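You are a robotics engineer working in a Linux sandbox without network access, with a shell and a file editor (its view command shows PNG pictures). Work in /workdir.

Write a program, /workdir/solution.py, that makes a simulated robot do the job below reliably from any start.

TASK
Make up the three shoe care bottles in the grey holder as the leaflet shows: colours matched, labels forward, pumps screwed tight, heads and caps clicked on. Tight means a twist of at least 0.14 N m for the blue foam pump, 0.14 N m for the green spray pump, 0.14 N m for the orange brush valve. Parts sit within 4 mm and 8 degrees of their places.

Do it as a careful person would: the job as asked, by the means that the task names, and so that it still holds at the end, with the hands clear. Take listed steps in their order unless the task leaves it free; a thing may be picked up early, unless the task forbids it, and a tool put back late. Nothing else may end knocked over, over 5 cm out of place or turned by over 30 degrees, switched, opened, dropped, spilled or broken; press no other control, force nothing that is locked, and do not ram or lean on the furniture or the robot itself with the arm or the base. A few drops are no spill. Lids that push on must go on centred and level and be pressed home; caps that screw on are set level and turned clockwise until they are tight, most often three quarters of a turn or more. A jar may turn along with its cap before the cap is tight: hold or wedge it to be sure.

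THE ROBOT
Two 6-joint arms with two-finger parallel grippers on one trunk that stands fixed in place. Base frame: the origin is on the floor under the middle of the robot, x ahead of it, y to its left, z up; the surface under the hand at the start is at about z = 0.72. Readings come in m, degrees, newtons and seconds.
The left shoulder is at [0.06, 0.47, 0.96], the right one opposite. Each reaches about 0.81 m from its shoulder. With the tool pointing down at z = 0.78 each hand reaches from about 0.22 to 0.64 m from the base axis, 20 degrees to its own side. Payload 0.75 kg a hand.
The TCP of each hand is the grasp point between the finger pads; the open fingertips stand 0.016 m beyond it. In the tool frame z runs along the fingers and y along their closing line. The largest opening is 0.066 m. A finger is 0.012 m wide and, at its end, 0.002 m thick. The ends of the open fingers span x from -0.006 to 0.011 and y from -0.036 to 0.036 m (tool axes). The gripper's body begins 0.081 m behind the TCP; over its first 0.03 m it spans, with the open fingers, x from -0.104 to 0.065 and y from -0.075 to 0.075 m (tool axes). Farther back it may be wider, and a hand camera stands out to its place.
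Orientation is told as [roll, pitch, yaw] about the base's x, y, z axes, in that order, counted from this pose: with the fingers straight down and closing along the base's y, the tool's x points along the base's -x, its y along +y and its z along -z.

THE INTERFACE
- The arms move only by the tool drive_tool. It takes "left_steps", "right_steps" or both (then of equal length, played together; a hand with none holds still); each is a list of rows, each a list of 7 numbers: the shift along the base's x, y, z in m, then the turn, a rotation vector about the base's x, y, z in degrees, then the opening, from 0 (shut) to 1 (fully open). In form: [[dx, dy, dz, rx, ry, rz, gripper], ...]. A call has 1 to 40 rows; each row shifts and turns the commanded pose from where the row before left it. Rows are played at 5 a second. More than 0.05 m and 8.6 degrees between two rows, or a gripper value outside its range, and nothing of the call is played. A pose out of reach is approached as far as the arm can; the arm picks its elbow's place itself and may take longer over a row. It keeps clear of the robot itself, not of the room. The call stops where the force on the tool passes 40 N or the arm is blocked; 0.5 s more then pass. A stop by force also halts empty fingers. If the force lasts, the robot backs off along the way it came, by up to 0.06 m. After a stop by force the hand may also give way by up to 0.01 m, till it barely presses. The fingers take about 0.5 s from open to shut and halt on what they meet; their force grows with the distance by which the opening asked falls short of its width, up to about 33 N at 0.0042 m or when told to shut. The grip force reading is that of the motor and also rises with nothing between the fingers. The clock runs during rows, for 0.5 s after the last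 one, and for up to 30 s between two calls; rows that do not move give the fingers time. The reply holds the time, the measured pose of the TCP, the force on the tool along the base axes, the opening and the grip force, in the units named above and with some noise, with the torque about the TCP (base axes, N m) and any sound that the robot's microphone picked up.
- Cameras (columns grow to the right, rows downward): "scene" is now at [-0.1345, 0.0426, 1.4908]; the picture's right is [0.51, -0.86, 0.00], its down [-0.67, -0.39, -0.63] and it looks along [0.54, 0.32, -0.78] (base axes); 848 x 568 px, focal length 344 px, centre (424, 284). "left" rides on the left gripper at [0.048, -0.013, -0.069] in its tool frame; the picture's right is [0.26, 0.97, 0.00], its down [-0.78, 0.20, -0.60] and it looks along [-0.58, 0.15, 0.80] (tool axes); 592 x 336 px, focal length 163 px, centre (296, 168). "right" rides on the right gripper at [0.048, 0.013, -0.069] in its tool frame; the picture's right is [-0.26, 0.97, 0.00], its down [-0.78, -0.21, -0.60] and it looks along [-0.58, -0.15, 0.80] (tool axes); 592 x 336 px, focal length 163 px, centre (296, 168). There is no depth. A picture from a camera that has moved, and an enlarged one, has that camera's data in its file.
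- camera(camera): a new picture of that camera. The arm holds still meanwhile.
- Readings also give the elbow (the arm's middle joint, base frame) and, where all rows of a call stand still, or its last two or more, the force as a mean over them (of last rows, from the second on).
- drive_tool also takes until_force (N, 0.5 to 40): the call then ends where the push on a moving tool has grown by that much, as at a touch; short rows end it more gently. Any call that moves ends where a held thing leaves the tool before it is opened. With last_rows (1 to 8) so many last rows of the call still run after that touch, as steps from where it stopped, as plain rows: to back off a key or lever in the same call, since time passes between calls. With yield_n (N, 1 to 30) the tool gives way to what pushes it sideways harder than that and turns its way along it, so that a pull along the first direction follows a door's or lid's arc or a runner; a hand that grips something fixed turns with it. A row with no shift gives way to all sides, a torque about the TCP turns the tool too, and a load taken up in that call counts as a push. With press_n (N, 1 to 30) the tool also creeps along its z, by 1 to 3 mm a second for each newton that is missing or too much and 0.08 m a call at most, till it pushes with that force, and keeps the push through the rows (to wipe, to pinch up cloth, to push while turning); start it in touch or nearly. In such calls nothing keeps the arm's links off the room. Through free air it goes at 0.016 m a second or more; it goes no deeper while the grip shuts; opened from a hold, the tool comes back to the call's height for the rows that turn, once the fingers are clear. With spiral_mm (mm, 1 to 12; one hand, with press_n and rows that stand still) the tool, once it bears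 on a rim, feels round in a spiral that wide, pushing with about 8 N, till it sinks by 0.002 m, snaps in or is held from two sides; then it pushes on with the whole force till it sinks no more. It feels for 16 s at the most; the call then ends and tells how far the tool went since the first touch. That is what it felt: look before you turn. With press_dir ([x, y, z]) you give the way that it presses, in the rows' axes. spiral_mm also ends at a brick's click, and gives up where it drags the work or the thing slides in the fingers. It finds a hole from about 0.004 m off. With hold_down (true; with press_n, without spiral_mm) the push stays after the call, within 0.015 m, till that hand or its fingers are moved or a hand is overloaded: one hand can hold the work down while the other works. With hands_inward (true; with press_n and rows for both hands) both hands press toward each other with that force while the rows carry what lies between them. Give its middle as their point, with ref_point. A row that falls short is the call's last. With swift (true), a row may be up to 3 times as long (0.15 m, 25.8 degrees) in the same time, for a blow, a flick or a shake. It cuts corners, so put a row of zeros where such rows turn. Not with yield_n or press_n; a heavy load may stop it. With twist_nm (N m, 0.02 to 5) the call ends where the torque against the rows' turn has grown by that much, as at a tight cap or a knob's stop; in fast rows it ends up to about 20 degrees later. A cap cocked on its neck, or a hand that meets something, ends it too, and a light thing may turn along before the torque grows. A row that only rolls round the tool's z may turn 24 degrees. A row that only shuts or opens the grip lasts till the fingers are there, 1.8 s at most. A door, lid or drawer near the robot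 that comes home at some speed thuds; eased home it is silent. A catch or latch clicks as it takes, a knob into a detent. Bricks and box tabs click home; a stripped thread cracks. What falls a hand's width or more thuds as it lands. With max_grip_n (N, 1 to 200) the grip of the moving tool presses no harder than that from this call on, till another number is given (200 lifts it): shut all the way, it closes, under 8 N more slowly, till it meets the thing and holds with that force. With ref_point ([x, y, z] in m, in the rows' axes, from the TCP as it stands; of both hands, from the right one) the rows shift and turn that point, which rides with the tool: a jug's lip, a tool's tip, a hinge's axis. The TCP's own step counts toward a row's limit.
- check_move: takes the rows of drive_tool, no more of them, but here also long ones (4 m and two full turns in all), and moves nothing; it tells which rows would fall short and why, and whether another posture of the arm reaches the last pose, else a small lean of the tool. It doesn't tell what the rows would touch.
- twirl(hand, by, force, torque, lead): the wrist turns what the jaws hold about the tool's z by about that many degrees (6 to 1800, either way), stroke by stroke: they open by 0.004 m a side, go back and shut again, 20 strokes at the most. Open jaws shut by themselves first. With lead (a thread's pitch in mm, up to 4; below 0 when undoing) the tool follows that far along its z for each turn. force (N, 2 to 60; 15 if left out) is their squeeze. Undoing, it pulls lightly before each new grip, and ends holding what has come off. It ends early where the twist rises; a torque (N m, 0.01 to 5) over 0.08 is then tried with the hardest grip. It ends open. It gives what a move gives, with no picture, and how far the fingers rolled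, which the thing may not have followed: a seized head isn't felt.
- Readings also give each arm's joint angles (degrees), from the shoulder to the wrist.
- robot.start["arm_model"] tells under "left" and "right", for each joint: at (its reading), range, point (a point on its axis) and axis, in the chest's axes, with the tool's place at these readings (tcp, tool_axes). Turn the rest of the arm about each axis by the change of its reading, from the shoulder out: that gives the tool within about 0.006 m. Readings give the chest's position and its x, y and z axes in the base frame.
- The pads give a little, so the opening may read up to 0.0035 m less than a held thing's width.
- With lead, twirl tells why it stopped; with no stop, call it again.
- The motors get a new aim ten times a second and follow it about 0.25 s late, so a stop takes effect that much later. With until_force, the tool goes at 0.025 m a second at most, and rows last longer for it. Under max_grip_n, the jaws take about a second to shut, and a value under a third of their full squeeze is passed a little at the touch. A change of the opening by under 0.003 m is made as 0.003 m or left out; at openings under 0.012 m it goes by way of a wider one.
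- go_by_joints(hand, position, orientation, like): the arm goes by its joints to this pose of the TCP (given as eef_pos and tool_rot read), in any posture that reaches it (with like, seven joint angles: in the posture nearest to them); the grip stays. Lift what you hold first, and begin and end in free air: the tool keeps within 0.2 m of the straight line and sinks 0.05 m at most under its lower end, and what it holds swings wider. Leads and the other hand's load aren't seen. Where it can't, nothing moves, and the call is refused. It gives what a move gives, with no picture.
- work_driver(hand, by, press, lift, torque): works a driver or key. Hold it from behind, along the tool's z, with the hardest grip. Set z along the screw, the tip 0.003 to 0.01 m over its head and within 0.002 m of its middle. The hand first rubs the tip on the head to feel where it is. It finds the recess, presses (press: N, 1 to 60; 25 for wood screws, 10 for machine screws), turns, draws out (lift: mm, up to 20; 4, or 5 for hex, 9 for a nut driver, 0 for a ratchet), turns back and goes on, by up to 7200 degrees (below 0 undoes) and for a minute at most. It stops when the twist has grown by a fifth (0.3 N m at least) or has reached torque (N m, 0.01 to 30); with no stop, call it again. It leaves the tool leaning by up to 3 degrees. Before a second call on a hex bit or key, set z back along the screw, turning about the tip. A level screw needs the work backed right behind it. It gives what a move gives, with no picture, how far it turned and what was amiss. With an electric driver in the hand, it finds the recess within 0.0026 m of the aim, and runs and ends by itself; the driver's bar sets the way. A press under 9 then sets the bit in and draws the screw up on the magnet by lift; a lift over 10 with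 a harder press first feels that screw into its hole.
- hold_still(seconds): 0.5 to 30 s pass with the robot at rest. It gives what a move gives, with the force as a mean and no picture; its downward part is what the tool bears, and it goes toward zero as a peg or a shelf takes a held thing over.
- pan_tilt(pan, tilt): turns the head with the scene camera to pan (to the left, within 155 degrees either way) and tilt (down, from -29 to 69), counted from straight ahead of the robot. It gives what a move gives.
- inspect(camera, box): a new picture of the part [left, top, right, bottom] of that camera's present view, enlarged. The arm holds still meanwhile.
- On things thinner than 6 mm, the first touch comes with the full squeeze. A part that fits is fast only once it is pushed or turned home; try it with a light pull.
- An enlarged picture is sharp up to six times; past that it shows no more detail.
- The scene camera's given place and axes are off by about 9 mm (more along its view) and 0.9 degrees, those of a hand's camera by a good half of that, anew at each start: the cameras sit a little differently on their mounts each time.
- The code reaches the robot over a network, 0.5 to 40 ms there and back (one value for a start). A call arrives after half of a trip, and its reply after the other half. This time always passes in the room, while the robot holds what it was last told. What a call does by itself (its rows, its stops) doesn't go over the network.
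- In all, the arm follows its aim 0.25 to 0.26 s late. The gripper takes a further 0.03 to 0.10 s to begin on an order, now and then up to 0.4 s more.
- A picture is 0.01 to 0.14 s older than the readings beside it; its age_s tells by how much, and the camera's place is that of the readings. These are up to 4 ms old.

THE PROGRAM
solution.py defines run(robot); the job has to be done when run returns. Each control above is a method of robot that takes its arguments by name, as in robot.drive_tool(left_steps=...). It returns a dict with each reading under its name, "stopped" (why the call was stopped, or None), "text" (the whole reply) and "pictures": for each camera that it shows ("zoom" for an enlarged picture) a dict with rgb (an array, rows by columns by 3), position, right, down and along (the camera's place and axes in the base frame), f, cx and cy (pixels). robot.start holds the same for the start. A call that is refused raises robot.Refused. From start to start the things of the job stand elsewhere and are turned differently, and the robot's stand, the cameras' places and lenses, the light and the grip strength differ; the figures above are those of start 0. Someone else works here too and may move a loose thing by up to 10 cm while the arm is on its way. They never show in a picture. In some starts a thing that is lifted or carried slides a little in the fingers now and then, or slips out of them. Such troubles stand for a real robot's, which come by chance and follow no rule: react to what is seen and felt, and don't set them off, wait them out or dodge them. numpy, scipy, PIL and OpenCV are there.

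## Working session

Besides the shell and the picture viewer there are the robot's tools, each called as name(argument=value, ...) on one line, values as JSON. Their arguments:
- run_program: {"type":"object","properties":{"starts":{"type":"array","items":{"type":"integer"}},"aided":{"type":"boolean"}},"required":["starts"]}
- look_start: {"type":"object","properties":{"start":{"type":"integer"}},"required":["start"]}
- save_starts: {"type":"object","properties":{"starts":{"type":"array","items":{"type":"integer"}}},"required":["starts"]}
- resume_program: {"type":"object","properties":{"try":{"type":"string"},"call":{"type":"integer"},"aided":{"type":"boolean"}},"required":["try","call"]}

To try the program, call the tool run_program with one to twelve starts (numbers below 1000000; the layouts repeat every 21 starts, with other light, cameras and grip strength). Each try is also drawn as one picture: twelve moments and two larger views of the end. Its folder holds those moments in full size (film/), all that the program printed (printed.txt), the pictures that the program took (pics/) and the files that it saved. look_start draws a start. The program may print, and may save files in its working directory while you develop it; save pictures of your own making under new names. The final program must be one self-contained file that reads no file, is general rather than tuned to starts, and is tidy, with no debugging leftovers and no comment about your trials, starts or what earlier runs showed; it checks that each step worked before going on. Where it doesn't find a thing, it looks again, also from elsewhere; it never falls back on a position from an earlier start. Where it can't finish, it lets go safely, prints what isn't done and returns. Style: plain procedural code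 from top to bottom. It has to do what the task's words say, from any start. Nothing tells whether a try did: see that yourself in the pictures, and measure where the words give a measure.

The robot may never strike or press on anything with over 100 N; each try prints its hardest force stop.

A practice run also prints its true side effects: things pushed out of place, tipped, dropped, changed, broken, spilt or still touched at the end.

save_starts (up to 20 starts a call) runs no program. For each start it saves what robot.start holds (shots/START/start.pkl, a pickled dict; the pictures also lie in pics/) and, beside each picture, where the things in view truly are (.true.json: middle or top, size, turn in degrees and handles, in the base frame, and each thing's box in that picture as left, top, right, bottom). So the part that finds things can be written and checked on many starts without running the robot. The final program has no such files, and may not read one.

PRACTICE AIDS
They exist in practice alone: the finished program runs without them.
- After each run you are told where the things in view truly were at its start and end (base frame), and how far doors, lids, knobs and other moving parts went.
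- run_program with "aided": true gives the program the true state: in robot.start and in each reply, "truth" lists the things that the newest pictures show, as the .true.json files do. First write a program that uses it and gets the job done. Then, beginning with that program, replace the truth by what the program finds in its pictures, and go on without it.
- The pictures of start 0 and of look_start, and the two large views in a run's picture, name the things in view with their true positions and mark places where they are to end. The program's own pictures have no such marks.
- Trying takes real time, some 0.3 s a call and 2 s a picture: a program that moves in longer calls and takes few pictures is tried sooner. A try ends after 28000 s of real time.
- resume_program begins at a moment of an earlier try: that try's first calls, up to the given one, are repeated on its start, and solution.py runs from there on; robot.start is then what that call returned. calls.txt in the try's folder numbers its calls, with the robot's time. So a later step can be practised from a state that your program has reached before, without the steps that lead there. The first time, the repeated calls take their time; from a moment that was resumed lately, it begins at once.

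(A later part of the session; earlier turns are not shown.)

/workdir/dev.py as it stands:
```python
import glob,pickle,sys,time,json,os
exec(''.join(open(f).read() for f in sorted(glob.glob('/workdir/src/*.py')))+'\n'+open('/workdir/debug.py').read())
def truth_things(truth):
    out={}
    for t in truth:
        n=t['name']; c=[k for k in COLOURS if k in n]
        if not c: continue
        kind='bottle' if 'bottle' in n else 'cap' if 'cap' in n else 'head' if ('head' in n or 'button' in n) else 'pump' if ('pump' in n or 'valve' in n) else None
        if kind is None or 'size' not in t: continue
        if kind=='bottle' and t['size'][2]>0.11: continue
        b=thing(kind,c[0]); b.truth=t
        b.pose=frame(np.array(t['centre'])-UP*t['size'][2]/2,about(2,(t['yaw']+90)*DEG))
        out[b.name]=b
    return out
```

```bash
cd /workdir && cat src/e_look.py; cat t29.py; cat debug.py
```

```text
# ---------------------------------------------------------------- looking

def hand_body(arm, margin=1.5):
    return thing("hand", pose=arm.tool, solids=hand_shape(arm.side, arm.width, margin))


def finger_body(tool, width):
    return thing("fingers", pose=tool, solids=finger_shape(width, 1.5))


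def limb_bodies(arm):
    """The upper arm and the forearm, as things that may hide others."""
    chain = links(arm, arm.q + arm.state[ZEROS])
    return [thing("limb", pose=frame(chain.places[k], swing(UP, chain.places[k + 1] - chain.places[k])),
                  solids=[block((-55, -55, -50), (55, 55, 320))]) for k in (1, 2)]


def placed(cell):
    """Everything whose place is known."""
    return [body for body in [cell.holder, cell.rack, *cell.parts] if body.pose is not None]


def lens_now(cell, arm):
    """A hand's camera, or the scene camera, as it stands, with what of the robot may be in its way."""
    screens = [finger_body(each.tool, each.width) if each is arm else hand_body(each) for each in cell.arms]
    screens += [limb for each in cell.arms if each is not arm for limb in limb_bodies(each)]
    pose = arm.tool @ true_mount(arm) if arm else cell.lens.pose
    return Record(**{**vars(arm.lens if arm else cell.lens), "pose": pose, "screens": screens})


def take_view(cell, arm=None, points=None):
    """A picture from a hand's camera or the scene camera, enlarged round the points if any are given."""
    name = arm.name if arm else "scene"
    if points is None:
        picture = cell.robot.camera(camera=name)["pictures"][name]
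    else:
        lens = lens_now(cell, arm)
        pixels = np.clip(project(lens, points)[0], 0, lens.size)
        half = np.clip((np.ptp(pixels, axis=0) / lens.size).max(), 1 / 6, 0.98) * lens.size / 2
        centre = np.clip((pixels.max(0) + pixels.min(0)) / 2, half, lens.size - half)
        picture = cell.robot.inspect(camera=name, box=[int(v) for v in np.r_[centre - half, centre + half]])["pictures"]["zoom"]
    return view_from(cell, arm, picture)


def view_from(cell, arm, picture):
    view = make_view(picture)
    if arm:
        arm.q = joints_for(arm, view.pose @ inverse(arm.mount))
        place_hand(arm)
    lens = lens_now(cell, arm)
    view.arm, view.pose, view.screens = arm, lens.pose, lens.screens
    return view


def camera_rates(arm):
    """How the hand's camera moves with each figure of the calibration."""
    poses = [true_tool(arm, arm.q, state) @ true_mount(arm, state) for state in arm.state + 1e-5 * np.eye(31, 30)]
    return np.array([twist_between(poses[-1], pose) for pose in poses[:-1]]).T / 1e-5


def forget_local(arm):
    """The calibration's local rest holds only near the posture in which it was measured."""
    keep = np.ones(30)
    keep[LOCAL] = np.exp(-np.abs(arm.q - arm.looked_from).max() / (25 * DEG) - 0.03)
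    arm.spread = arm.spread * np.outer(keep, keep) + np.diag((1 - keep ** 2) * CALIBRATION_SIGMA ** 2)
    arm.looked_from = arm.q


def learn(arm, rates, camera):
    """Takes a fitted camera pose into the arm's calibration."""
    gain = arm.spread @ rates.T @ np.linalg.inv(camera.spread)
    arm.state = arm.state + gain @ camera.twist
    arm.spread = arm.spread - gain @ (camera.spread - camera.remains) @ gain.T


def hull_points(body):
    return np.vstack([piece.points for piece in body.solids])


def core(body):
    """The middle of a part's coloured body."""
    return carry(body.pose, body.solids[0].middle)


def standing(body):
    return abs(body.pose[2, 2]) > 0.99


def flat_on_table(body):
    """Whether a thing stands or lies square on the table."""
    square = standing(body) or abs(body.pose[2, 2]) < 0.02
    return square and abs(carry(body.pose, hull_points(body))[:, 2].min() - TABLE_Z) < 0.8 * MM


def slack(cell, body, scale=1.0):
    """How far a thing may be from where it is thought to be. A round one is taken not to spin."""
    holders = [arm for arm in cell.arms if body is arm.load]
    if holders:
        tight = min(scale, 2.5)
        spread = likely((0.7 * scale, 0.4 * tight, 0.7 * scale), (0.5 * tight, scale, 0.5 * tight), holders[0].tool[:3, :3])
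    elif body is cell.holder:
        spread = likely(0, 0)
    elif body is cell.rack:
        spread = likely((0.3, 0.3, 0), (0, 0, 0.15))
    elif body.fitted:
        spread = likely((0.4, 0.4, 0.15), (0.15, 0.15, 0.6))
    elif flat_on_table(body):
        spread = likely((scale, scale, 0.03), (0.02, 0.02, 2 * scale))
    else:
        spread = likely(0.5 * scale, (0.5 if standing(body) else 1.2) * scale)
    spin = np.r_[0, 0, 0, body.pose[:3, 2]] * (body.kind in KINDS[1:])
    keep = np.eye(6) - np.outer(spin, spin)
    return keep @ spread @ keep + likely(0, 0)


def merit_of(result):
    return 2 * result.agreed[0] - result.expected[0]


def refit(cell, body, views):
    """Tries poses ever farther round a thing's present one, and keeps the one that fits the views best."""
    start, others, tries = body.pose, placed(cell), []
    for scale in (0, 3, 8, 20) if any(body is arm.load for arm in cell.arms) else (0, 3, 8):
        if tries and max(share for _, share, _ in tries) > 0.75:
            break
        body.pose = start
        moved = mover([body], core(body), slack(cell, body, max(scale, 1)))
        if scale:
            moved.twist = search(views, [body], others, moved.spread, moved.pivot, 0.4 * scale)
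            body.pose, moved.twist = motion(moved.twist, moved.pivot) @ start, np.zeros(6)
        result = fit(views, [body], others, [moved], (3, 2, 1.2, 1.0) if scale else ())
        tries.append((merit_of(result) - 2 * scale, result.share[0], body.pose))
    log("  refit", body.name, *[f"{m:.0f} {s:.2f} {tw(twist_between(start, p))}" for m, s, p in tries])  #DBG
    _, share, pose = max(tries, key=lambda each: each[0])
    body.pose = pose if share > 0.5 else start
    return share if share > 0.5 else tries[0][1]


def refine(cell, views, focus=(), scale=2.0):
    """Fits the cameras and the known things to views of one moment. Things in focus may be further off.

    Each thing is left with the number of edge samples that should show, and the share of them that do.
    Returns whether the views as a whole fit.
    """
    for body in placed(cell):
        body.expected, body.share = 0, 0
    bodies = [b for b in placed(cell) if any(in_picture(v, project(v, carry(b.pose, hull_points(b)))[0]).any() for v in views)]
    loads = [arm.load for arm in cell.arms]
    before = {member: member.pose for member in views + placed(cell) + [s for v in views for s in v.screens]}
    head = mover([v for v in views if not v.arm], cell.lens.pose[:3, 3], cell.lens_spread + likely(0.15, 0.008))
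    hands, reach = {}, 2.5 * scale if focus else 2.5
    for number, arm in enumerate(cell.arms):
        own = [v for v in views if v.arm is arm]
        if own or arm.load in bodies:
            forget_local(arm)
            rates = camera_rates(arm)
            riders = [v.screens[number] for v in views] + [b for b in bodies if b is arm.load]
            hand = hands[arm] = mover(own + riders, (arm.tool @ true_mount(arm))[:3, 3], rates @ arm.spread @ rates.T + likely(0.05, 0.02))
            hand.rates = rates
            if own and np.sqrt(np.trace(hand.spread[:3, :3]) + 0.06 * np.trace(hand.spread[3:, 3:])) > 5 * MM:
                hand.twist = -search(own[:1], [b for b in bodies if b not in loads], [], hand.spread, hand.pivot, 6.0)
                reach = max(reach, 9)
    stacks = [[part for part in cell.parts if part.fitted and part.colour == colour] for colour in COLOURS]
    groups = [[b] for b in bodies if not b.fitted] + [stack for stack in stacks if stack]
    movers = [mover(group, core(group[0]), slack(cell, group[0], scale if group[0] in focus else 1.0)) for group in groups]
    reaches = [r for r in (9, 6, 4) if r < 1.3 * reach] + [2.5, 1.5, 1.0]
    result = fit(views, bodies, [], movers + [head, *hands.values()], reaches)
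    note_fit(cell, views, bodies, result, hands, head, movers)  #DBG
    good = result.share > 0.5
    if result.agreed[good].sum() < max(40, 0.35 * result.expected.sum()):
        for member, pose in before.items():
            member.pose = pose
        return False
    cell.lens.pose, cell.lens_spread = motion(head.twist, head.pivot) @ cell.lens.pose, head.remains
    for body, expected, share in zip(bodies, result.expected, result.share):
        body.expected, body.share = expected, share
        if share < 0.5 and body not in loads and not body.fitted:
            body.pose = before[body]
        free = body.colour and not body.fitted and (len(views) > 1 or body not in loads)
        if free and expected > 30 and share < (0.7 if body in focus else 0.45):
            body.share = refit(cell, body, views)
    for arm, hand in hands.items():
        learn(arm, hand.rates, hand)
        if arm.load is not None:
            arm.in_hand = inverse(true_tool(arm, arm.q)) @ arm.load.pose
        place_hand(arm)
    return True


def calibrate_mount(arm, view):
    """Finds from the fingertips in a view where the camera sits on its hand."""
    fingers = thing("fingers", pose=frame(), solids=finger_shape(arm.width))
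    lens = Record(**{**vars(view), "pose": arm.mount, "screens": []})
    camera = mover([lens], arm.mount[:3, 3], np.diag(CALIBRATION_SIGMA[MOUNT] ** 2))
    camera.twist = -search([lens], [fingers], [], camera.spread, camera.pivot, 4.0)
    if fit([lens], [fingers], [], [camera], (4, 3, 2, 1.5, 1.0, 0.7)).share[0] < 0.65:
        return False
    camera.remains = camera.remains + likely(0.3, 0)
    learn(arm, np.eye(30)[MOUNT], camera)
    return True


# ---------------------------------------------------------------- finding things

def unexplained(view, colour, pale, bodies):
    """Pixels, a few millimetres apart, in patches of the colour that no known thing accounts for."""
    strength = view.maps[TONES.index(colour)]
    mask = ((strength > 0.11) & (strength < 0.36) if pale else strength > 0.27).astype(np.uint8)
    scale = view.f * MM / np.linalg.norm(on_level(view, view.centre, TABLE_Z) - view.pose[:3, 3])
    known = np.zeros_like(mask)
    for body in bodies:
        for piece in body.solids + body.marks:
            pixels, depth = project(view, carry(body.pose, piece.points))
            if piece.tone == colour and depth.min() > 0.01:
                cv2.fillConvexPoly(known, cv2.convexHull(np.clip(pixels, -5000, 5000).round().astype(np.int32)), 1)
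    disc = cv2.getStructuringElement(cv2.MORPH_ELLIPSE, (int(np.clip(5 * scale, 3, 25)) | 1,) * 2)
    mask = cv2.morphologyEx(mask & ~cv2.dilate(known, disc), cv2.MORPH_OPEN, disc)
    step = int(np.clip(2.2 * scale, 1, 12))
    rows, columns = np.nonzero(cv2.dilate(mask, disc)[::step, ::step])
    return np.c_[columns, rows] * float(step), max(1.3, 1.8 * scale)


def resting_axes(kind, fallen):
    """The ways in which a thing of this kind may stand or lie."""
    def lying(headings, tilts):
        return [about(2, h * DEG) @ about(1, t * DEG) for h in headings for t in tilts]
    if kind == "holder":
        return list(about(2, np.array([-3, 0, 3]) * DEG))
    if kind == "pump":
        return lying(range(0, 360, 12), (90, 60, 115)) + [np.eye(3)]
    upright = list(about(2, np.arange(0, 90, 9) * DEG)) if kind == "bottle" else [np.eye(3)]
    return upright + (lying(range(0, 360, 15), (90,)) + lying([0], (180,) * (kind != "bottle")) if fallen else [])


def guesses(view, body, pixels, blur, fallen=False):
    """The best few poses that put the body's middle on one of the pixels, resting on the table."""
    centre, found = body.solids[0].middle, []
    for axes in resting_axes(body.kind, fallen):
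        height = ((centre - hull_points(body)) @ axes[2]).max()
        spots = on_level(view, pixels, TABLE_Z + height)
        spots = spots[(spots[:, 0] > 0.15) & (spots[:, 0] < 0.78) & (np.abs(spots[:, 1]) < 0.75)]
        patches = np.unique(np.floor(spots[:, :2] / 0.09), axis=0, return_inverse=True)[1].ravel()
        for patch in np.unique(patches):
            near = spots[patches == patch]
            body.pose = frame(near.mean(0) - axes @ centre, axes)
            scores = motion_scores(view, visible_edges(view, [body], []), frame(near - near.mean(0)), blur)
            found.append((scores.max(), near[scores.argmax()], axes))
    best = []
    for _, spot, axes in sorted(found, key=lambda guess: -guess[0]):
        alike = [a for s, a in best if np.linalg.norm(s - spot) < 0.015]
        if len(best) < 5 and len(alike) < 3 and all(a[:, 2] @ axes[:, 2] < 0.9 for a in alike):
            best.append((spot, axes))
    body.pose = None
    return [frame(spot - axes @ centre, axes) for spot, axes in best]


def find(cell, part, views, fallen=False):
    """Looks for a part in the views, and gives it the pose that fits them all best."""
    part.pose = None
    others, best, best_merit = placed(cell), None, 15
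    for view in views:
        for guess in guesses(view, part, *unexplained(view, part.colour, part.kind == "cap", others), fallen):
            part.pose = guess
            for on_table in [True] * bool(flat_on_table(part)) + [False] * (part.kind == "pump" or fallen):
                part.pose = guess
                free = likely((4, 4, 15), 12, swing(UP, unit(core(part) - view.pose[:3, 3])))
                own = fit([view], [part], others, [mover([part], core(part), slack(cell, part, 5) if on_table else free)], (6, 4, 3, 2, 1.2))
                if own.share[0] > 0.5:
                    result = fit(views, [part], others, [mover([part], core(part), slack(cell, part, 4))], (9, 6, 4, 2.5, 1.5, 1.0))
                    merit = merit_of(result) * (1 if on_table else 0.85)
                    note_guess(cell, part, own, result, views.index(view))  #DBG
                    if merit > best_merit:
                        best, best_merit, share = part.pose, merit, result.share[0]
        if best is not None and share > 0.7 and best_merit > 75:
            break
    part.pose = best
    return best is not None


def find_holder(cell, view):
    """Finds the holder, and the rack beside it."""
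    holder, rack, scores = cell.holder, cell.rack, []
    for holder.pose in guesses(view, holder, np.mgrid[:view.size[0]:2.5, :view.size[1]:2.5].reshape(2, -1).T, 2.0):
        result = fit([view], [holder], [], [mover([holder], core(holder), likely(6, (1, 1, 3)))], (8, 6, 4, 3))
        scores.append((result.share[0], holder.pose))
    share, pose = max(scores, key=lambda score: score[0], default=(0, None))
    holder.pose = None
    if share > 0.4:
        holder.pose = frame(on_level(view, project(view, pose[:3, 3])[0], TABLE_Z), about(2, heading(pose[:3, 0])))
        rack.pose = holder.pose @ frame((-0.073, -0.225, 0))
        rack.pose = motion(search([view], [rack], [], likely((12, 12, 0), (0, 0, 2)), core(rack), 7.0), core(rack)) @ rack.pose
    return holder.pose is not None


def calibrate_scene(cell, views):
    """Fits the scene camera to the holder and the rack, which stand flat on the table."""
    head = mover(views, cell.lens.pose[:3, 3], likely(12, 1.0))
    flat = [mover([body], core(body), likely((8, 8, 0), (0, 0, 2))) for body in (cell.holder, cell.rack)]
    result = fit(views, [cell.holder, cell.rack], [], flat + [head], (8, 6, 4, 3, 2, 1.5, 1.0))
    cell.lens.pose, cell.lens_spread = views[0].pose, likely(2.0, 0.2)
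    return result.share[0] > 0.5


def label_evidence(bottle, view, bodies):
    """For each face of a bottle, how many points of a label's white bands are in sight, and how many are white."""
    grid = np.array([(-21.3, y, z) for y in np.linspace(-12, 12, 5) for z in (14, 20, 26, 32, 67, 71, 74)]) * MM
    counts = np.zeros((4, 2))
    for face in range(4):
        pose = bottle.pose @ frame(axes=about(2, face * np.pi / 2))
        points = carry(pose, grid)
        sights = view.pose[:3, 3] - points
        slant = unit(sights) @ -pose[:3, 0]
        width = slant * 42 * MM * view.f / np.linalg.norm(sights, axis=1)
        seen = clear_sight(view, points, bodies) & (slant > 0.2) & (width > 10)
        strength = read_map(view.maps[TONES.index(bottle.colour)], project(view, points[seen])[0])
        white = read_map(view.maps[TONES.index("white")], project(view, points[seen])[0])
        counts[face] = seen.sum(), np.sum((strength < 0.16) & (white > 0.55))
    return counts
exec(open('dev.py').read())
data=pickle.load(open('servo.pkl','rb'))
arms={n:Record(name=n,side=s,shoulder=np.array([0.06,0.47*s,0.96]),load=None) for n,s in (('left',1),('right',-1))}
for d in data:
    a=arms[d.name]; d.q=joints_for(a,d.T); d.q0=joints_for(a,d.prev); d.use=False
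    if d.bad or d.opt or len(d.P)<5: continue
    qc=joints_for(a,d.P[-4:])
    if np.abs(qc[2]-qc[0]).max()>1e-5 or np.abs(qc[3]-qc[2]).max()<1e-5 or np.abs(d.F).max()>3.5: continue
    d.use=True; d.lead=qc[2]-qc[3]; d.tau=weight_loads(a,d.q); c=links(a,d.q)
    d.bottle=abs(d.w-0.0417)<0.0012 and d.g>15
    d.tb=joint_loads(c,d.T[:3,3],-1.2*UP)*d.bottle
    d.tau=d.tau+d.tb
    w=c.places[3]
    d.hz=np.sum(np.cross(c.tool[:3,2],-UP)*c.axes,-1); d.hx=np.sum(np.cross(c.tool[:3,0],-UP)*c.axes,-1); d.hy=np.sum(np.cross(c.tool[:3,1],-UP)*c.axes,-1)*a.side
    d.J=np.c_[np.cross(c.axes,c.tool[:3,3]-c.places),c.axes@c.tool[:3,:3]].T
    d.sg=np.sign(d.lead)*(np.abs(d.lead)>0.04*DEG); d.mv=d.q-d.q0; d.ok=d.sg*d.mv>0.2*DEG
CW=[0,0]
def feats(d,rich):
    F=[];N=[]
    def add(j,v,n): F.append(np.eye(6)[j]*v); N.append(f'{n}{j}')
    for j in range(6):
        add(j,-d.sg[j],'fr')
        if j: add(j,d.tau[j],'sag'); add(j,-d.sg[j]*abs(d.tau[j]),'lf')
    if rich:
        for j in range(1,6):
            add(j,d.hx[j],'hx'); add(j,d.hy[j],'hy')
        for j in (1,2): add(j,d.hz[j],'hz'); add(j,d.tb[j],'tb'); add(j,np.sin(d.q[1]+d.q[2]),'s12'); add(j,np.cos(d.q[1]+d.q[2]),'c12')
        add(1,np.cos(d.q[1]),'c1')
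        for j in range(6): add(j,d.sg[j]*(abs(d.mv[j])<1.5*DEG),'small'); add(j,1,'const')
        add(0,-d.sg[0]*abs(d.tau[1]),'lf01')
    return np.array(F).T*DEG,N
def runf(rich,walk,rwalk,noise,theta=None,show=False):
    n=feats(next(d for d in data if d.use),rich)[0].shape[1]
    x=np.zeros(6+n); S=np.diag(np.r_[np.zeros(6),np.full(n,1.0)]**2)
    if theta is not None: x[6:]=theta; S*=0
    ll=0;cnt=0; res=[]
    for name in arms:
      key=None
      for d in data:
        if d.name!=name: continue
        if key!=(d.s,d.seg):
            key=(d.s,d.seg); x[:6]=0; S[:6]=0; S[:,:6]=0; S[:6,:6]=np.diag(np.r_[np.full(3,12*MM),np.full(3,1.5*DEG)]**2); age=0
        S[:6,:6]+=np.diag(np.r_[np.full(3,walk*MM),np.full(3,rwalk*DEG)]**2)
        if not d.use or not d.ok.any(): continue
        P=d.P[-2]; qc=joints_for(arms[name],frame(P[:3,3]+x[:3],P[:3,:3]@turn(x[3:6])))
        F,N=feats(d,rich); H=np.c_[np.linalg.inv(d.J),F][d.ok]
        e=(d.q-qc-F@x[6:])[d.ok]; R=np.diag((noise*DEG)[d.ok]**2)+H[:,:6]*np.repeat([CW[0]*MM,CW[1]*DEG],3)**2@H[:,:6].T
        C=H@S@H.T+R; m=e@np.linalg.solve(C,e)/len(e)
        if age>3: ll+=0.5*(4+len(e))*np.log(1+m*len(e)/4)+0.5*np.linalg.slogdet(C/DEG**2)[1]; cnt+=len(e); ee=np.full(6,np.nan); ee[d.ok]=e; res.append((ee,d.J@np.nan_to_num(ee),np.abs(d.mv).max()))
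        C=H@S@H.T+R*max(1,m/2); K=S@H.T@np.linalg.inv(C); x=x+K@e; S=S-K@H@S; age+=1
    E=np.array([r[0] for r in res]); Cc=np.array([np.linalg.norm(r[1][:3]) for r in res]); big=np.array([r[2] for r in res])>3*DEG
    print(rich,walk,rwalk,'nll %.3f'%(ll/cnt),'sd',1.48*np.nanmedian(np.abs(E),0)/DEG,'cart big',np.percentile(Cc[big],(50,90))/MM,'small',np.percentile(Cc[~big],(50,90))/MM)
    if show: print(' '.join(f'{a}={b:.3f}({c:.3f})' for a,b,c in zip(N,x[6:],np.sqrt(np.diag(S))[6:])))
    return x[6:]
if __name__=='__main__':
    nz=np.array([.07,.09,.12,.12,.18,.14])
    th=runf(0,0.2,0.02,nz,show=True)
    for w,r in ((0.1,0.02),(0.2,0.02),(0.35,0.02),(0.2,0.05),(0.35,0.06)): runf(0,w,r,nz,th)
    th=runf(1,0.2,0.03,nz,show=True); runf(1,0.2,0.03,nz,th)
import pickle, time as _time
np.set_printoptions(precision=2, suppress=True, linewidth=170, formatter={'float': lambda v: '%g' % round(v, 2)})
_LOG = []
def log(*a):
    if not _LOG: _LOG.append(open('log.txt', 'w', buffering=1))
    print(*a, file=_LOG[0])
def tw(t): return np.r_[t[:3] / MM, t[3:] / DEG].round(1)
KNOWN = ('time:', 'chest ', 'head pan') + tuple(a + '_' + b for a in ('left', 'right') for b in ('eef_pos', 'tool_rot', 'ft_force', 'wrist_torque', 'width', 'grasp_force', 'joint angles', 'elbow', 'mean force')) + ('left joints allow', 'right joints allow')
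def trace(cell, arm, what, n, options):
    r = cell.reply
    extra = [l for l in r['text'].splitlines() if not l.startswith(KNOWN + ('stopped in', 'stops so far')) and l.strip()]
    log(f"  #{cell.robot.n} {r['time']:6.1f} {arm.name[0]} {n:2d}", (arm.tool[:3, 3] / MM).round(1), 'w%.1f' % (arm.width / MM), 'g', r[arm.name + '_grasp_force'], 'F', arm.force, 'T', arm.torque, options or '', r['stopped'] or '', *extra)
class Spy:
    def __init__(self, robot, n=0): self.robot, self.n, self.start, self.Refused, self.moves = robot, n, robot.start, robot.Refused, []
    def __getattr__(self, name):
        def call(**k):
            r = getattr(self.robot, name)(**k); self.n += 1
            if name == 'drive_tool':
                with open('moves.pkl', 'ab') as f: pickle.dump((self.n, k, {a: b for a, b in r.items() if a not in ('truth', 'pictures')}), f)
            return r
        return call
import sys, types
_m = types.ModuleType('recmod'); _m.Record = Record; Record.__module__ = 'recmod'; sys.modules['recmod'] = _m
def checkpoint(cell, name=''):
    spy = cell.robot; cell.robot = None
    pickle.dump(cell, open(f'cp{spy.n}.pkl', 'wb')); cell.robot = spy; log('CHECKPOINT', spy.n, name)
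def restore(robot, run, n):
    cell = pickle.load(open(f'/workdir/runs/{run}/cp{n}.pkl', 'rb')); cell.robot = Spy(robot, n); return cell
def overlay(view, bodies, others=[], k=1, reach=1.5):
    im = cv2.resize(view.rgb, None, fx=k, fy=k, interpolation=cv2.INTER_CUBIC)[..., ::-1].copy()
    e = edge_residuals(view, bodies, others, reach)
    for p, m, s in zip(e.pixels, e.miss, e.scale):
        col = (255, 0, 255) if np.isnan(m) else (0, 255, 255) if abs(m) < max(1.25, .8 * s) else (0, 0, 255)
        x, y = np.round((p + .5) * k - .5).astype(int); im[max(y, 0):y + 2, max(x, 0):x + 2] = col
    return im
def grid(ims, cols, path='/workdir/v/a.png'):
    h = max(i.shape[0] for i in ims); w = max(i.shape[1] for i in ims); o = []
    for i in ims:
        c = np.zeros((h, w, 3), 'uint8'); c[:i.shape[0], :i.shape[1]] = i; o.append(c)
    while len(o) % cols: o.append(np.zeros_like(o[0]))
    cv2.imwrite(path, np.vstack([np.hstack(o[i:i + cols]) for i in range(0, len(o), cols)]))
def short(b): return (b.colour[0] if b.colour else '') + b.kind[0].upper() + ('o' if b.kind == 'holder' else '')
def note_fit(cell, views, shown, result, hands, head, movers):
    cell.fits = getattr(cell, 'fits', 0) + 1
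    big = [f"{short(m.members[0])}{tw(m.twist)}" for m in movers if np.abs(tw(m.twist)).max() > 0.7]
    log(f"FIT {cell.fits}", *[f"{a.name[0]}{tw(h.twist)}" for a, h in hands.items()], 's%s' % tw(head.twist) if head.members else '', ' '.join(f"{short(b)}:{int(a)}/{int(n)}" for b, a, n in zip(shown, result.agreed, result.expected) if n > 0), *big)
    if getattr(cell, 'draw', True): grid([overlay(v, shown) for v in views], 2 if len(views) < 5 else 3, f'fit{cell.fits:03d}.jpg')
def note_guess(cell, part, own, result, k):
    log('  guess', part.name, 'view', k, (core(part) / MM).round(0), part.pose[:3, 2], 'own %.2f' % own.share[0], 'all %d/%d' % (result.agreed[0], result.expected[0]))
def true_things(cell):
    truth = cell.robot.camera(camera='scene').get('truth') or []; out = {}
    for t in truth:
        n = t['name']; c = [k for k in COLOURS if k in n]
        kind = 'bottle' if 'bottle' in n else 'cap' if 'cap' in n else 'head' if ('head' in n or 'button' in n) else 'pump' if ('pump' in n or 'valve' in n) else None
        if c and kind and 'size' in t and not (kind == 'bottle' and t['size'][2] > 0.11): out[c[0] + ' ' + kind] = t
        if n == 'yellow tray': out['H'] = np.array([t['centre'][0] + .063, t['centre'][1] - .375, .72])
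    return out
def compare(cell, tag='', only=None):
    if 'truth' not in cell.robot.start: return {}
    T = true_things(cell)
    if 'H' in T: cell.H = T['H']
    if not hasattr(cell, 'H'): return T
    out = []
    for p in only or cell.parts:
        t = T.get(p.name)
        if t and p.pose is not None:
            h = hull_points(p); mid = carry(inverse(cell.holder.pose) @ p.pose, (h.max(0) + h.min(0)) / 2)
            e = f"{short(p)}{((mid - (np.array(t['centre']) - cell.H)) / MM).round(1)}"
            if p.kind == 'bottle': e += 'y%.0f' % (wrap(heading((inverse(cell.holder.pose) @ p.pose)[:3, 0]) - (t['yaw'] + 90) * DEG) / DEG)
            if only: e += f" true{((np.array(t['centre']) - cell.H) / MM).round(1)} yaw{t['yaw']} tilt{t['tilt']} mine tilt%.1f" % (np.arccos(p.pose[2, 2]) / DEG)
            out.append(e)
    log('TRUTH', tag, *out); return T
def snap(cell, name, arm=None, points=None):
    v = take_view(cell, arm, points); cv2.imwrite(name + '.jpg', v.rgb[..., ::-1]); return v
```

```bash
cd /workdir && ls -t *.py | head -20; grep -h -m3 "out of reach" runs/025_start0/log.txt | cut -c1-600
```

```text
t32.py
t31.py
t30.py
t29.py
t28.py
t27.py
plot.py
t26.py
t25.py
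t24.py
t23.py
t22.py
t21.py
t20.py
solution.py
mock.py
debug.py
t9.py
t19.py
exp13.py
  #430  712.4 l  8 [281.9 -30.9 780.9] w55.6 g 0.1 F [-0.4 3.5 0.3] T [0.05 0.03 -0.01]   left hand out of reach, approached as far as the arm can: row 4 (row 4: the arm would meet the robot's body; short by 0.004 m and 0.0 degrees)
  #433  713.4 l  4 [282.2 -30.9 781.3] w55.6 g 0.1 F [-1.6 3.4 0.7] T [0.03 0.03 -0.01]   left hand out of reach, approached as far as the arm can: row 1 (row 1: the arm would meet the robot's body; short by 0.011 m and 0.0 degrees)
  #434  714.1 l  4 [282.2 -31 781.3] w55.6 g 0.1 F [-0.9 2.8 1.3] T [0.02 -0.01 0]   left hand out of reach, approached as far as the arm can: row 1 (row 1: the arm would meet the robot's body; short by 0.012 m and 1.0 degrees)
```

```bash
cd /workdir && cat t20.py; for f in $(ls -t t2*.py | head -9); do echo "=== $f"; head -c 1500 $f; done | head -150
```

```text
exec(open('dev.py').read())
import pickle, re
def moves(run):
    out=[]
    with open(f'runs/{run}/moves.pkl','rb') as f:
        while True:
            try: out.append(pickle.load(f))
            except EOFError: break
    return out
if __name__=='__main__':
  for s in range(10):
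    seen=set()
    for n,k,r in moves(f'025_start{s}'):
        if 'out of reach' in r['text']:
            l=[x for x in r['text'].splitlines() if 'out of reach' in x][0]
            name='left' if l.strip().startswith('left') else 'right'
            key=(name,tuple(np.round(np.array(r[name+'_eef_pos'])*100)))
            if key in seen: continue
            seen.add(key)
            print(s,n,name,len(k[name+'_steps']),r[name+'_eef_pos'],r[name+'_tool_rot'],r[name+'_joint angles'],re.sub('.*can: ','',l)[:110])
=== t29.py
exec(open('dev.py').read())
data=pickle.load(open('servo.pkl','rb'))
arms={n:Record(name=n,side=s,shoulder=np.array([0.06,0.47*s,0.96]),load=None) for n,s in (('left',1),('right',-1))}
for d in data:
    a=arms[d.name]; d.q=joints_for(a,d.T); d.q0=joints_for(a,d.prev); d.use=False
    if d.bad or d.opt or len(d.P)<5: continue
    qc=joints_for(a,d.P[-4:])
    if np.abs(qc[2]-qc[0]).max()>1e-5 or np.abs(qc[3]-qc[2]).max()<1e-5 or np.abs(d.F).max()>3.5: continue
    d.use=True; d.lead=qc[2]-qc[3]; d.tau=weight_loads(a,d.q); c=links(a,d.q)
    d.bottle=abs(d.w-0.0417)<0.0012 and d.g>15
    d.tb=joint_loads(c,d.T[:3,3],-1.2*UP)*d.bottle
    d.tau=d.tau+d.tb
    w=c.places[3]
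    d.hz=np.sum(np.cross(c.tool[:3,2],-UP)*c.axes,-1); d.hx=np.sum(np.cross(c.tool[:3,0],-UP)*c.axes,-1); d.hy=np.sum(np.cross(c.tool[:3,1],-UP)*c.axes,-1)*a.side
    d.J=np.c_[np.cross(c.axes,c.tool[:3,3]-c.places),c.axes@c.tool[:3,:3]].T
    d.sg=np.sign(d.lead)*(np.abs(d.lead)>0.04*DEG); d.mv=d.q-d.q0; d.ok=d.sg*d.mv>0.2*DEG
CW=[0,0]
def feats(d,rich):
    F=[];N=[]
    def add(j,v,n): F.append(np.eye(6)[j]*v); N.append(f'{n}{j}')
    for j in range(6):
        add(j,-d.sg[j],'fr')
        if j: add(j,d.tau[j],'sag'); add(j,-d.sg[j]*abs(d.tau[j]),'lf')
    if rich:
        for j in range(1,6):
            add(j,d.hx[j],'hx'); add(j,d.hy[j],'hy')
        for j in (1,2): add(j,d.hz[j],'hz'); add(j,d.tb[j],'tb'); add(j,np.sin(d.q[1]+d.q[2]),'s12'); add(j,np.cos(d.q[1]+d.q[2]),'c12')
        add(1,np.cos(d.q[1=== t28.py
exec(open('dev.py').read())
from plot import scatter
out=pickle.load(open('servo2.pkl','rb'))
arms={n:Record(name=n,side=s,shoulder=np.array([0.06,0.47*s,0.96]),load=None) for n,s in (('left',1),('right',-1))}
ims=[]
for k,v,x,e,ok,sg,mv,tau,q in out:
    if len(v)<200: continue
    a=arms[k[1]]; e=e*ok
    t=np.array([tw(twist_between(links(a,qq-ee).tool,links(a,qq).tool)) for qq,ee in zip(q,e)])
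    good=ok[:,:3].all(1)
    rest=np.where(q[:,1]<-20*DEG,1,-1)
    for j in range(6): ims.append(scatter(np.arange(len(t))[good],t[good,j],rest[good],(-5,5) if j<3 else (-1,1),f'{k[0]} c{j}'))
grid(ims,6)
=== t27.py
exec(open('dev.py').read())
from plot import scatter
out=pickle.load(open('servo2.pkl','rb'))
E=np.vstack([o[3] for o in out]);OK=np.vstack([o[4] for o in out]);SG=np.vstack([o[5] for o in out]);MV=np.vstack([o[6] for o in out]);TAU=np.vstack([o[7] for o in out]);Q=np.vstack([o[8] for o in out])
ims=[]
for name,X in (('logmv',np.log10(np.abs(MV)/DEG+1e-3)),('tau',TAU),('q',Q/DEG),('i',np.arange(len(E))[:,None]+0*E)):
  for j in range(6):
    m=OK[:,j]; ims.append(scatter(X[m,j],E[m,j]/DEG,SG[m,j],(-1.2,1.2),f'j{j} {name}'))
grid(ims,6)
=== t26.py
exec(open('dev.py').read())
from scipy.optimize import least_squares
out=pickle.load(open('servo2.pkl','rb'))
arms={n:Record(name=n,side=s,shoulder=np.array([0.06,0.47*s,0.96]),load=None) for n,s in (('left',1),('right',-1))}
for k,v,x,e,ok,sg,mv,tau,q in out:
    if len(v)<100: continue
    P=np.array([d.P[-2] for d in v]); qc=joints_for(arms[k[1]],P)
    def res(x,full=False):
        e=q-qc-x[:6]-x[6:12]*tau+x[12:18]*sg*(FRICTION+LOAD_FRICTION*np.abs(tau))
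        if full: return e
        return np.r_[(e/DEG)[ok],(x[6:12]-SAG)/DEG*np.array([9,.3,.3,.3,.3,9])]
    r=least_squares(res,np.r_[np.zeros(6),SAG,np.ones(6)],loss='soft_l1',f_scale=0.1,x_scale=np.r_[[1e-3]*12,[.1]*6])
    e=res(r.x,True)
    print(k,len(v),'off',r.x[:6]/DEG,'sag',r.x[6:12]/DEG,'fr',r.x[12:],'sd',np.array([1.48*np.median(np.abs(e[ok[:,j],j]))/DEG for j in range(6)]))
=== t25.py
exec(open('dev.py').read())
from scipy.optimize import least_squares
import collections
data=pickle.load(open('servo.pkl','rb'))
arms={n:Record(name=n,side=s,shoulder=np.array([0.06,0.47*s,0.96]),load=None) for n,s in (('left',1),('right',-1))}
groups=collections.defaultdict(list)
for d in data:
    if d.bad or d.opt or len(d.P)<5: continue
    a=arms[d.name]
    d.q=joints_for(a,d.T); d.q0=joints_for(a,d.prev)
    qc=joints_for(a,d.P[-4:]); 
    if np.abs(qc[2]-qc[0]).max()>1e-5 or np.abs(qc[3]-qc[2]).max()<1e-5: continue
    d.lead=qc[2]-qc[3]; d.tau=weight_loads(a,d.q)
    d.bottle=abs(d.w-0.0417)<0.0012 and d.g>15
    if d.bottle: d.tau=d.tau+joint_loads(links(a,d.q),d.T[:3,3],-1.2*UP)
    if np.abs(d.F).max()>3.5: continue
    groups[d.s,d.name,d.seg].append(d)
groups={k:v for k,v in groups.items() if len(v)>30}
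def qcmd(name,P,o):
    return joints_for(arms[name],frame(P[:,:3,3]+o[:3],P[:,:3,:3]@turn(o[3:])))
out=[]
for k,v in sorted(groups.items()):
    P=np.array([d.P[-2] for d in v]); q=np.array([d.q for d in v]); tau=np.array([d.tau for d in v]); lead=np.array([d.lead for d in v]); mv=q-np.array([d.q0 for d in v])
    sg=np.sign(lead)*(np.abs(lead)>0.04*DEG); ok=(sg*mv>0.25*DEG)
    def res(x,full=False):
        e=q-qcmd(k[1],P,x[:6])-x[6:12]*tau+x[12:18]*sg*(FRICTION+LOAD_FRICTION*np.abs(tau))
        if full: return e
        return np.r_[(e/DEG)[ok],(x[6:12]-SAG)/DEG*np.array([9,.3,.3,.3,.3,9])]
    r=least_squares(res,np.r_[np.zeros(6),SAG,np.ones(6)],loss='sof=== t24.py
exec(open('t20.py').read().replace("__name__=='__main__'","False"))
arms={n:Record(name=n,side=s,shoulder=np.array([0.06,0.47*s,0.96]),load=None) for n,s in (('left',1),('right',-1))}
data=[]
for s in range(10):
    st=pickle.load(open(f'shots/{s}/start.pkl','rb'))
    cmd={n:read_tool(st,n) for n in arms}; seg={n:0 for n in arms}; prev={n:read_tool(st,n) for n in arms}
    for n,k,r in moves(f'025_start{s}'):
        name='left' if 'left_steps' in k else 'right'
        rows=np.array(k[name+'_steps']); P=[cmd[name]]
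        for row in rows: P.append(frame(P[-1][:3,3]+row[:3],turn(row[3:6]*DEG)@P[-1][:3,:3]))
        T=read_tool(r,name); bad=bool(r['stopped']) or 'out of reach' in r['text']
        data.append(Record(s=s,n=n,name=name,seg=seg[name],P=np.array(P),T=T,prev=prev[name],bad=bad,F=np.array(r[name+'_ft_force']),Tq=np.array(r[name+'_wrist_torque']),w=r[name+'_width'],g=r[name+'_grasp_force'],opt={a:b for a,b in k.items() if 'steps' not in a},t=r['time'],stopped=r['stopped']))
        cmd[name]=P[-1]; prev[name]=T
        if bad: cmd[name]=T; seg[name]+=1
pickle.dump(data,open('servo.pkl','wb'))
print(len(data))
import collections
print(collections.Counter((d.s,d.name,d.seg) for d in data).most_common(40))
print([r['text'] for n,k,r in moves('025_start3') if r['stopped']][0])
=== t23.py
exec(open('dev.py').read())
j=json.load(open('runs/025_start5/pics/006_scene.json')); j['rgb']=np.zeros((568,848,3)); 
j={**j,**j.get('camera',{})} if isinstance(j.get('camera'),dict) else j
v=lens_of(j)
for z in (0.81,0.82,0.833):
    print(z,(on_level(v,np.array([(237,516),(1137,602),(18,850),(1262,850),(374,582),(964,645),(350,535),(998,599)])/1.5,z)*1000).round())
=== t22.py
exec(open('t20.py').read().replace("__name__=='__main__'","False"))
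arms={n:Record(name=n,side=s,shoulder=np.array([0.06,0.47*s,0.96]),load=None,skin=hand_skin(s)) for n,s in (('left',1),('right',-1))}
fails=[];oks=[]
for s in range(10):
    for n,k,r in moves(f'025_start{s}'):
        name='left' if 'left_steps' in k else 'right'
        a=arms[name]; T=read_tool(r,name)
        P=carry(T,a.skin.points+r[name+'_width']*a.skin.slide)
        if P[:,0].min()>0.26: continue
        (fails if 'out of reach' in r['text'] else oks).append((s,n,P,carry(inverse(T),P)))
def dist(P,X,Z):
    d=np.c_[P[:,0]-X,P[:,2]-Z]
    return np.where((d<0).all(1),d.max(1),np.linalg.norm(d.clip(0),axis=1))
best=[]
for X in np.arange(0.13,0.23,0.005):
    for Z in np.arange(0.78,0.86,0.005):
        d=np.array([dist(f[2],X,Z).min() for f in fails[::3]])
        best.append((d.std(),X,Z,d.mean()))
best.sort()
for b in best[:5]: print(np.array(b)*1000)
_,X,Z,_=best[0]
for f in fails[::4]:
    d=dist(f[2],X,Z); print(f[0],f[1],round(d.min()*1000,1),(f[2][d.argmin()]*1000).round(),(f[3][d.argmin()]*1000).round())
print(sorted([(round(dist(f[2],X,Z).min()*1000,1),f[0],f[1]) for f in oks])[:30])
=== t21.py
exec(open('t20.py').read().replace("__name__=='__main__'","False"))
```

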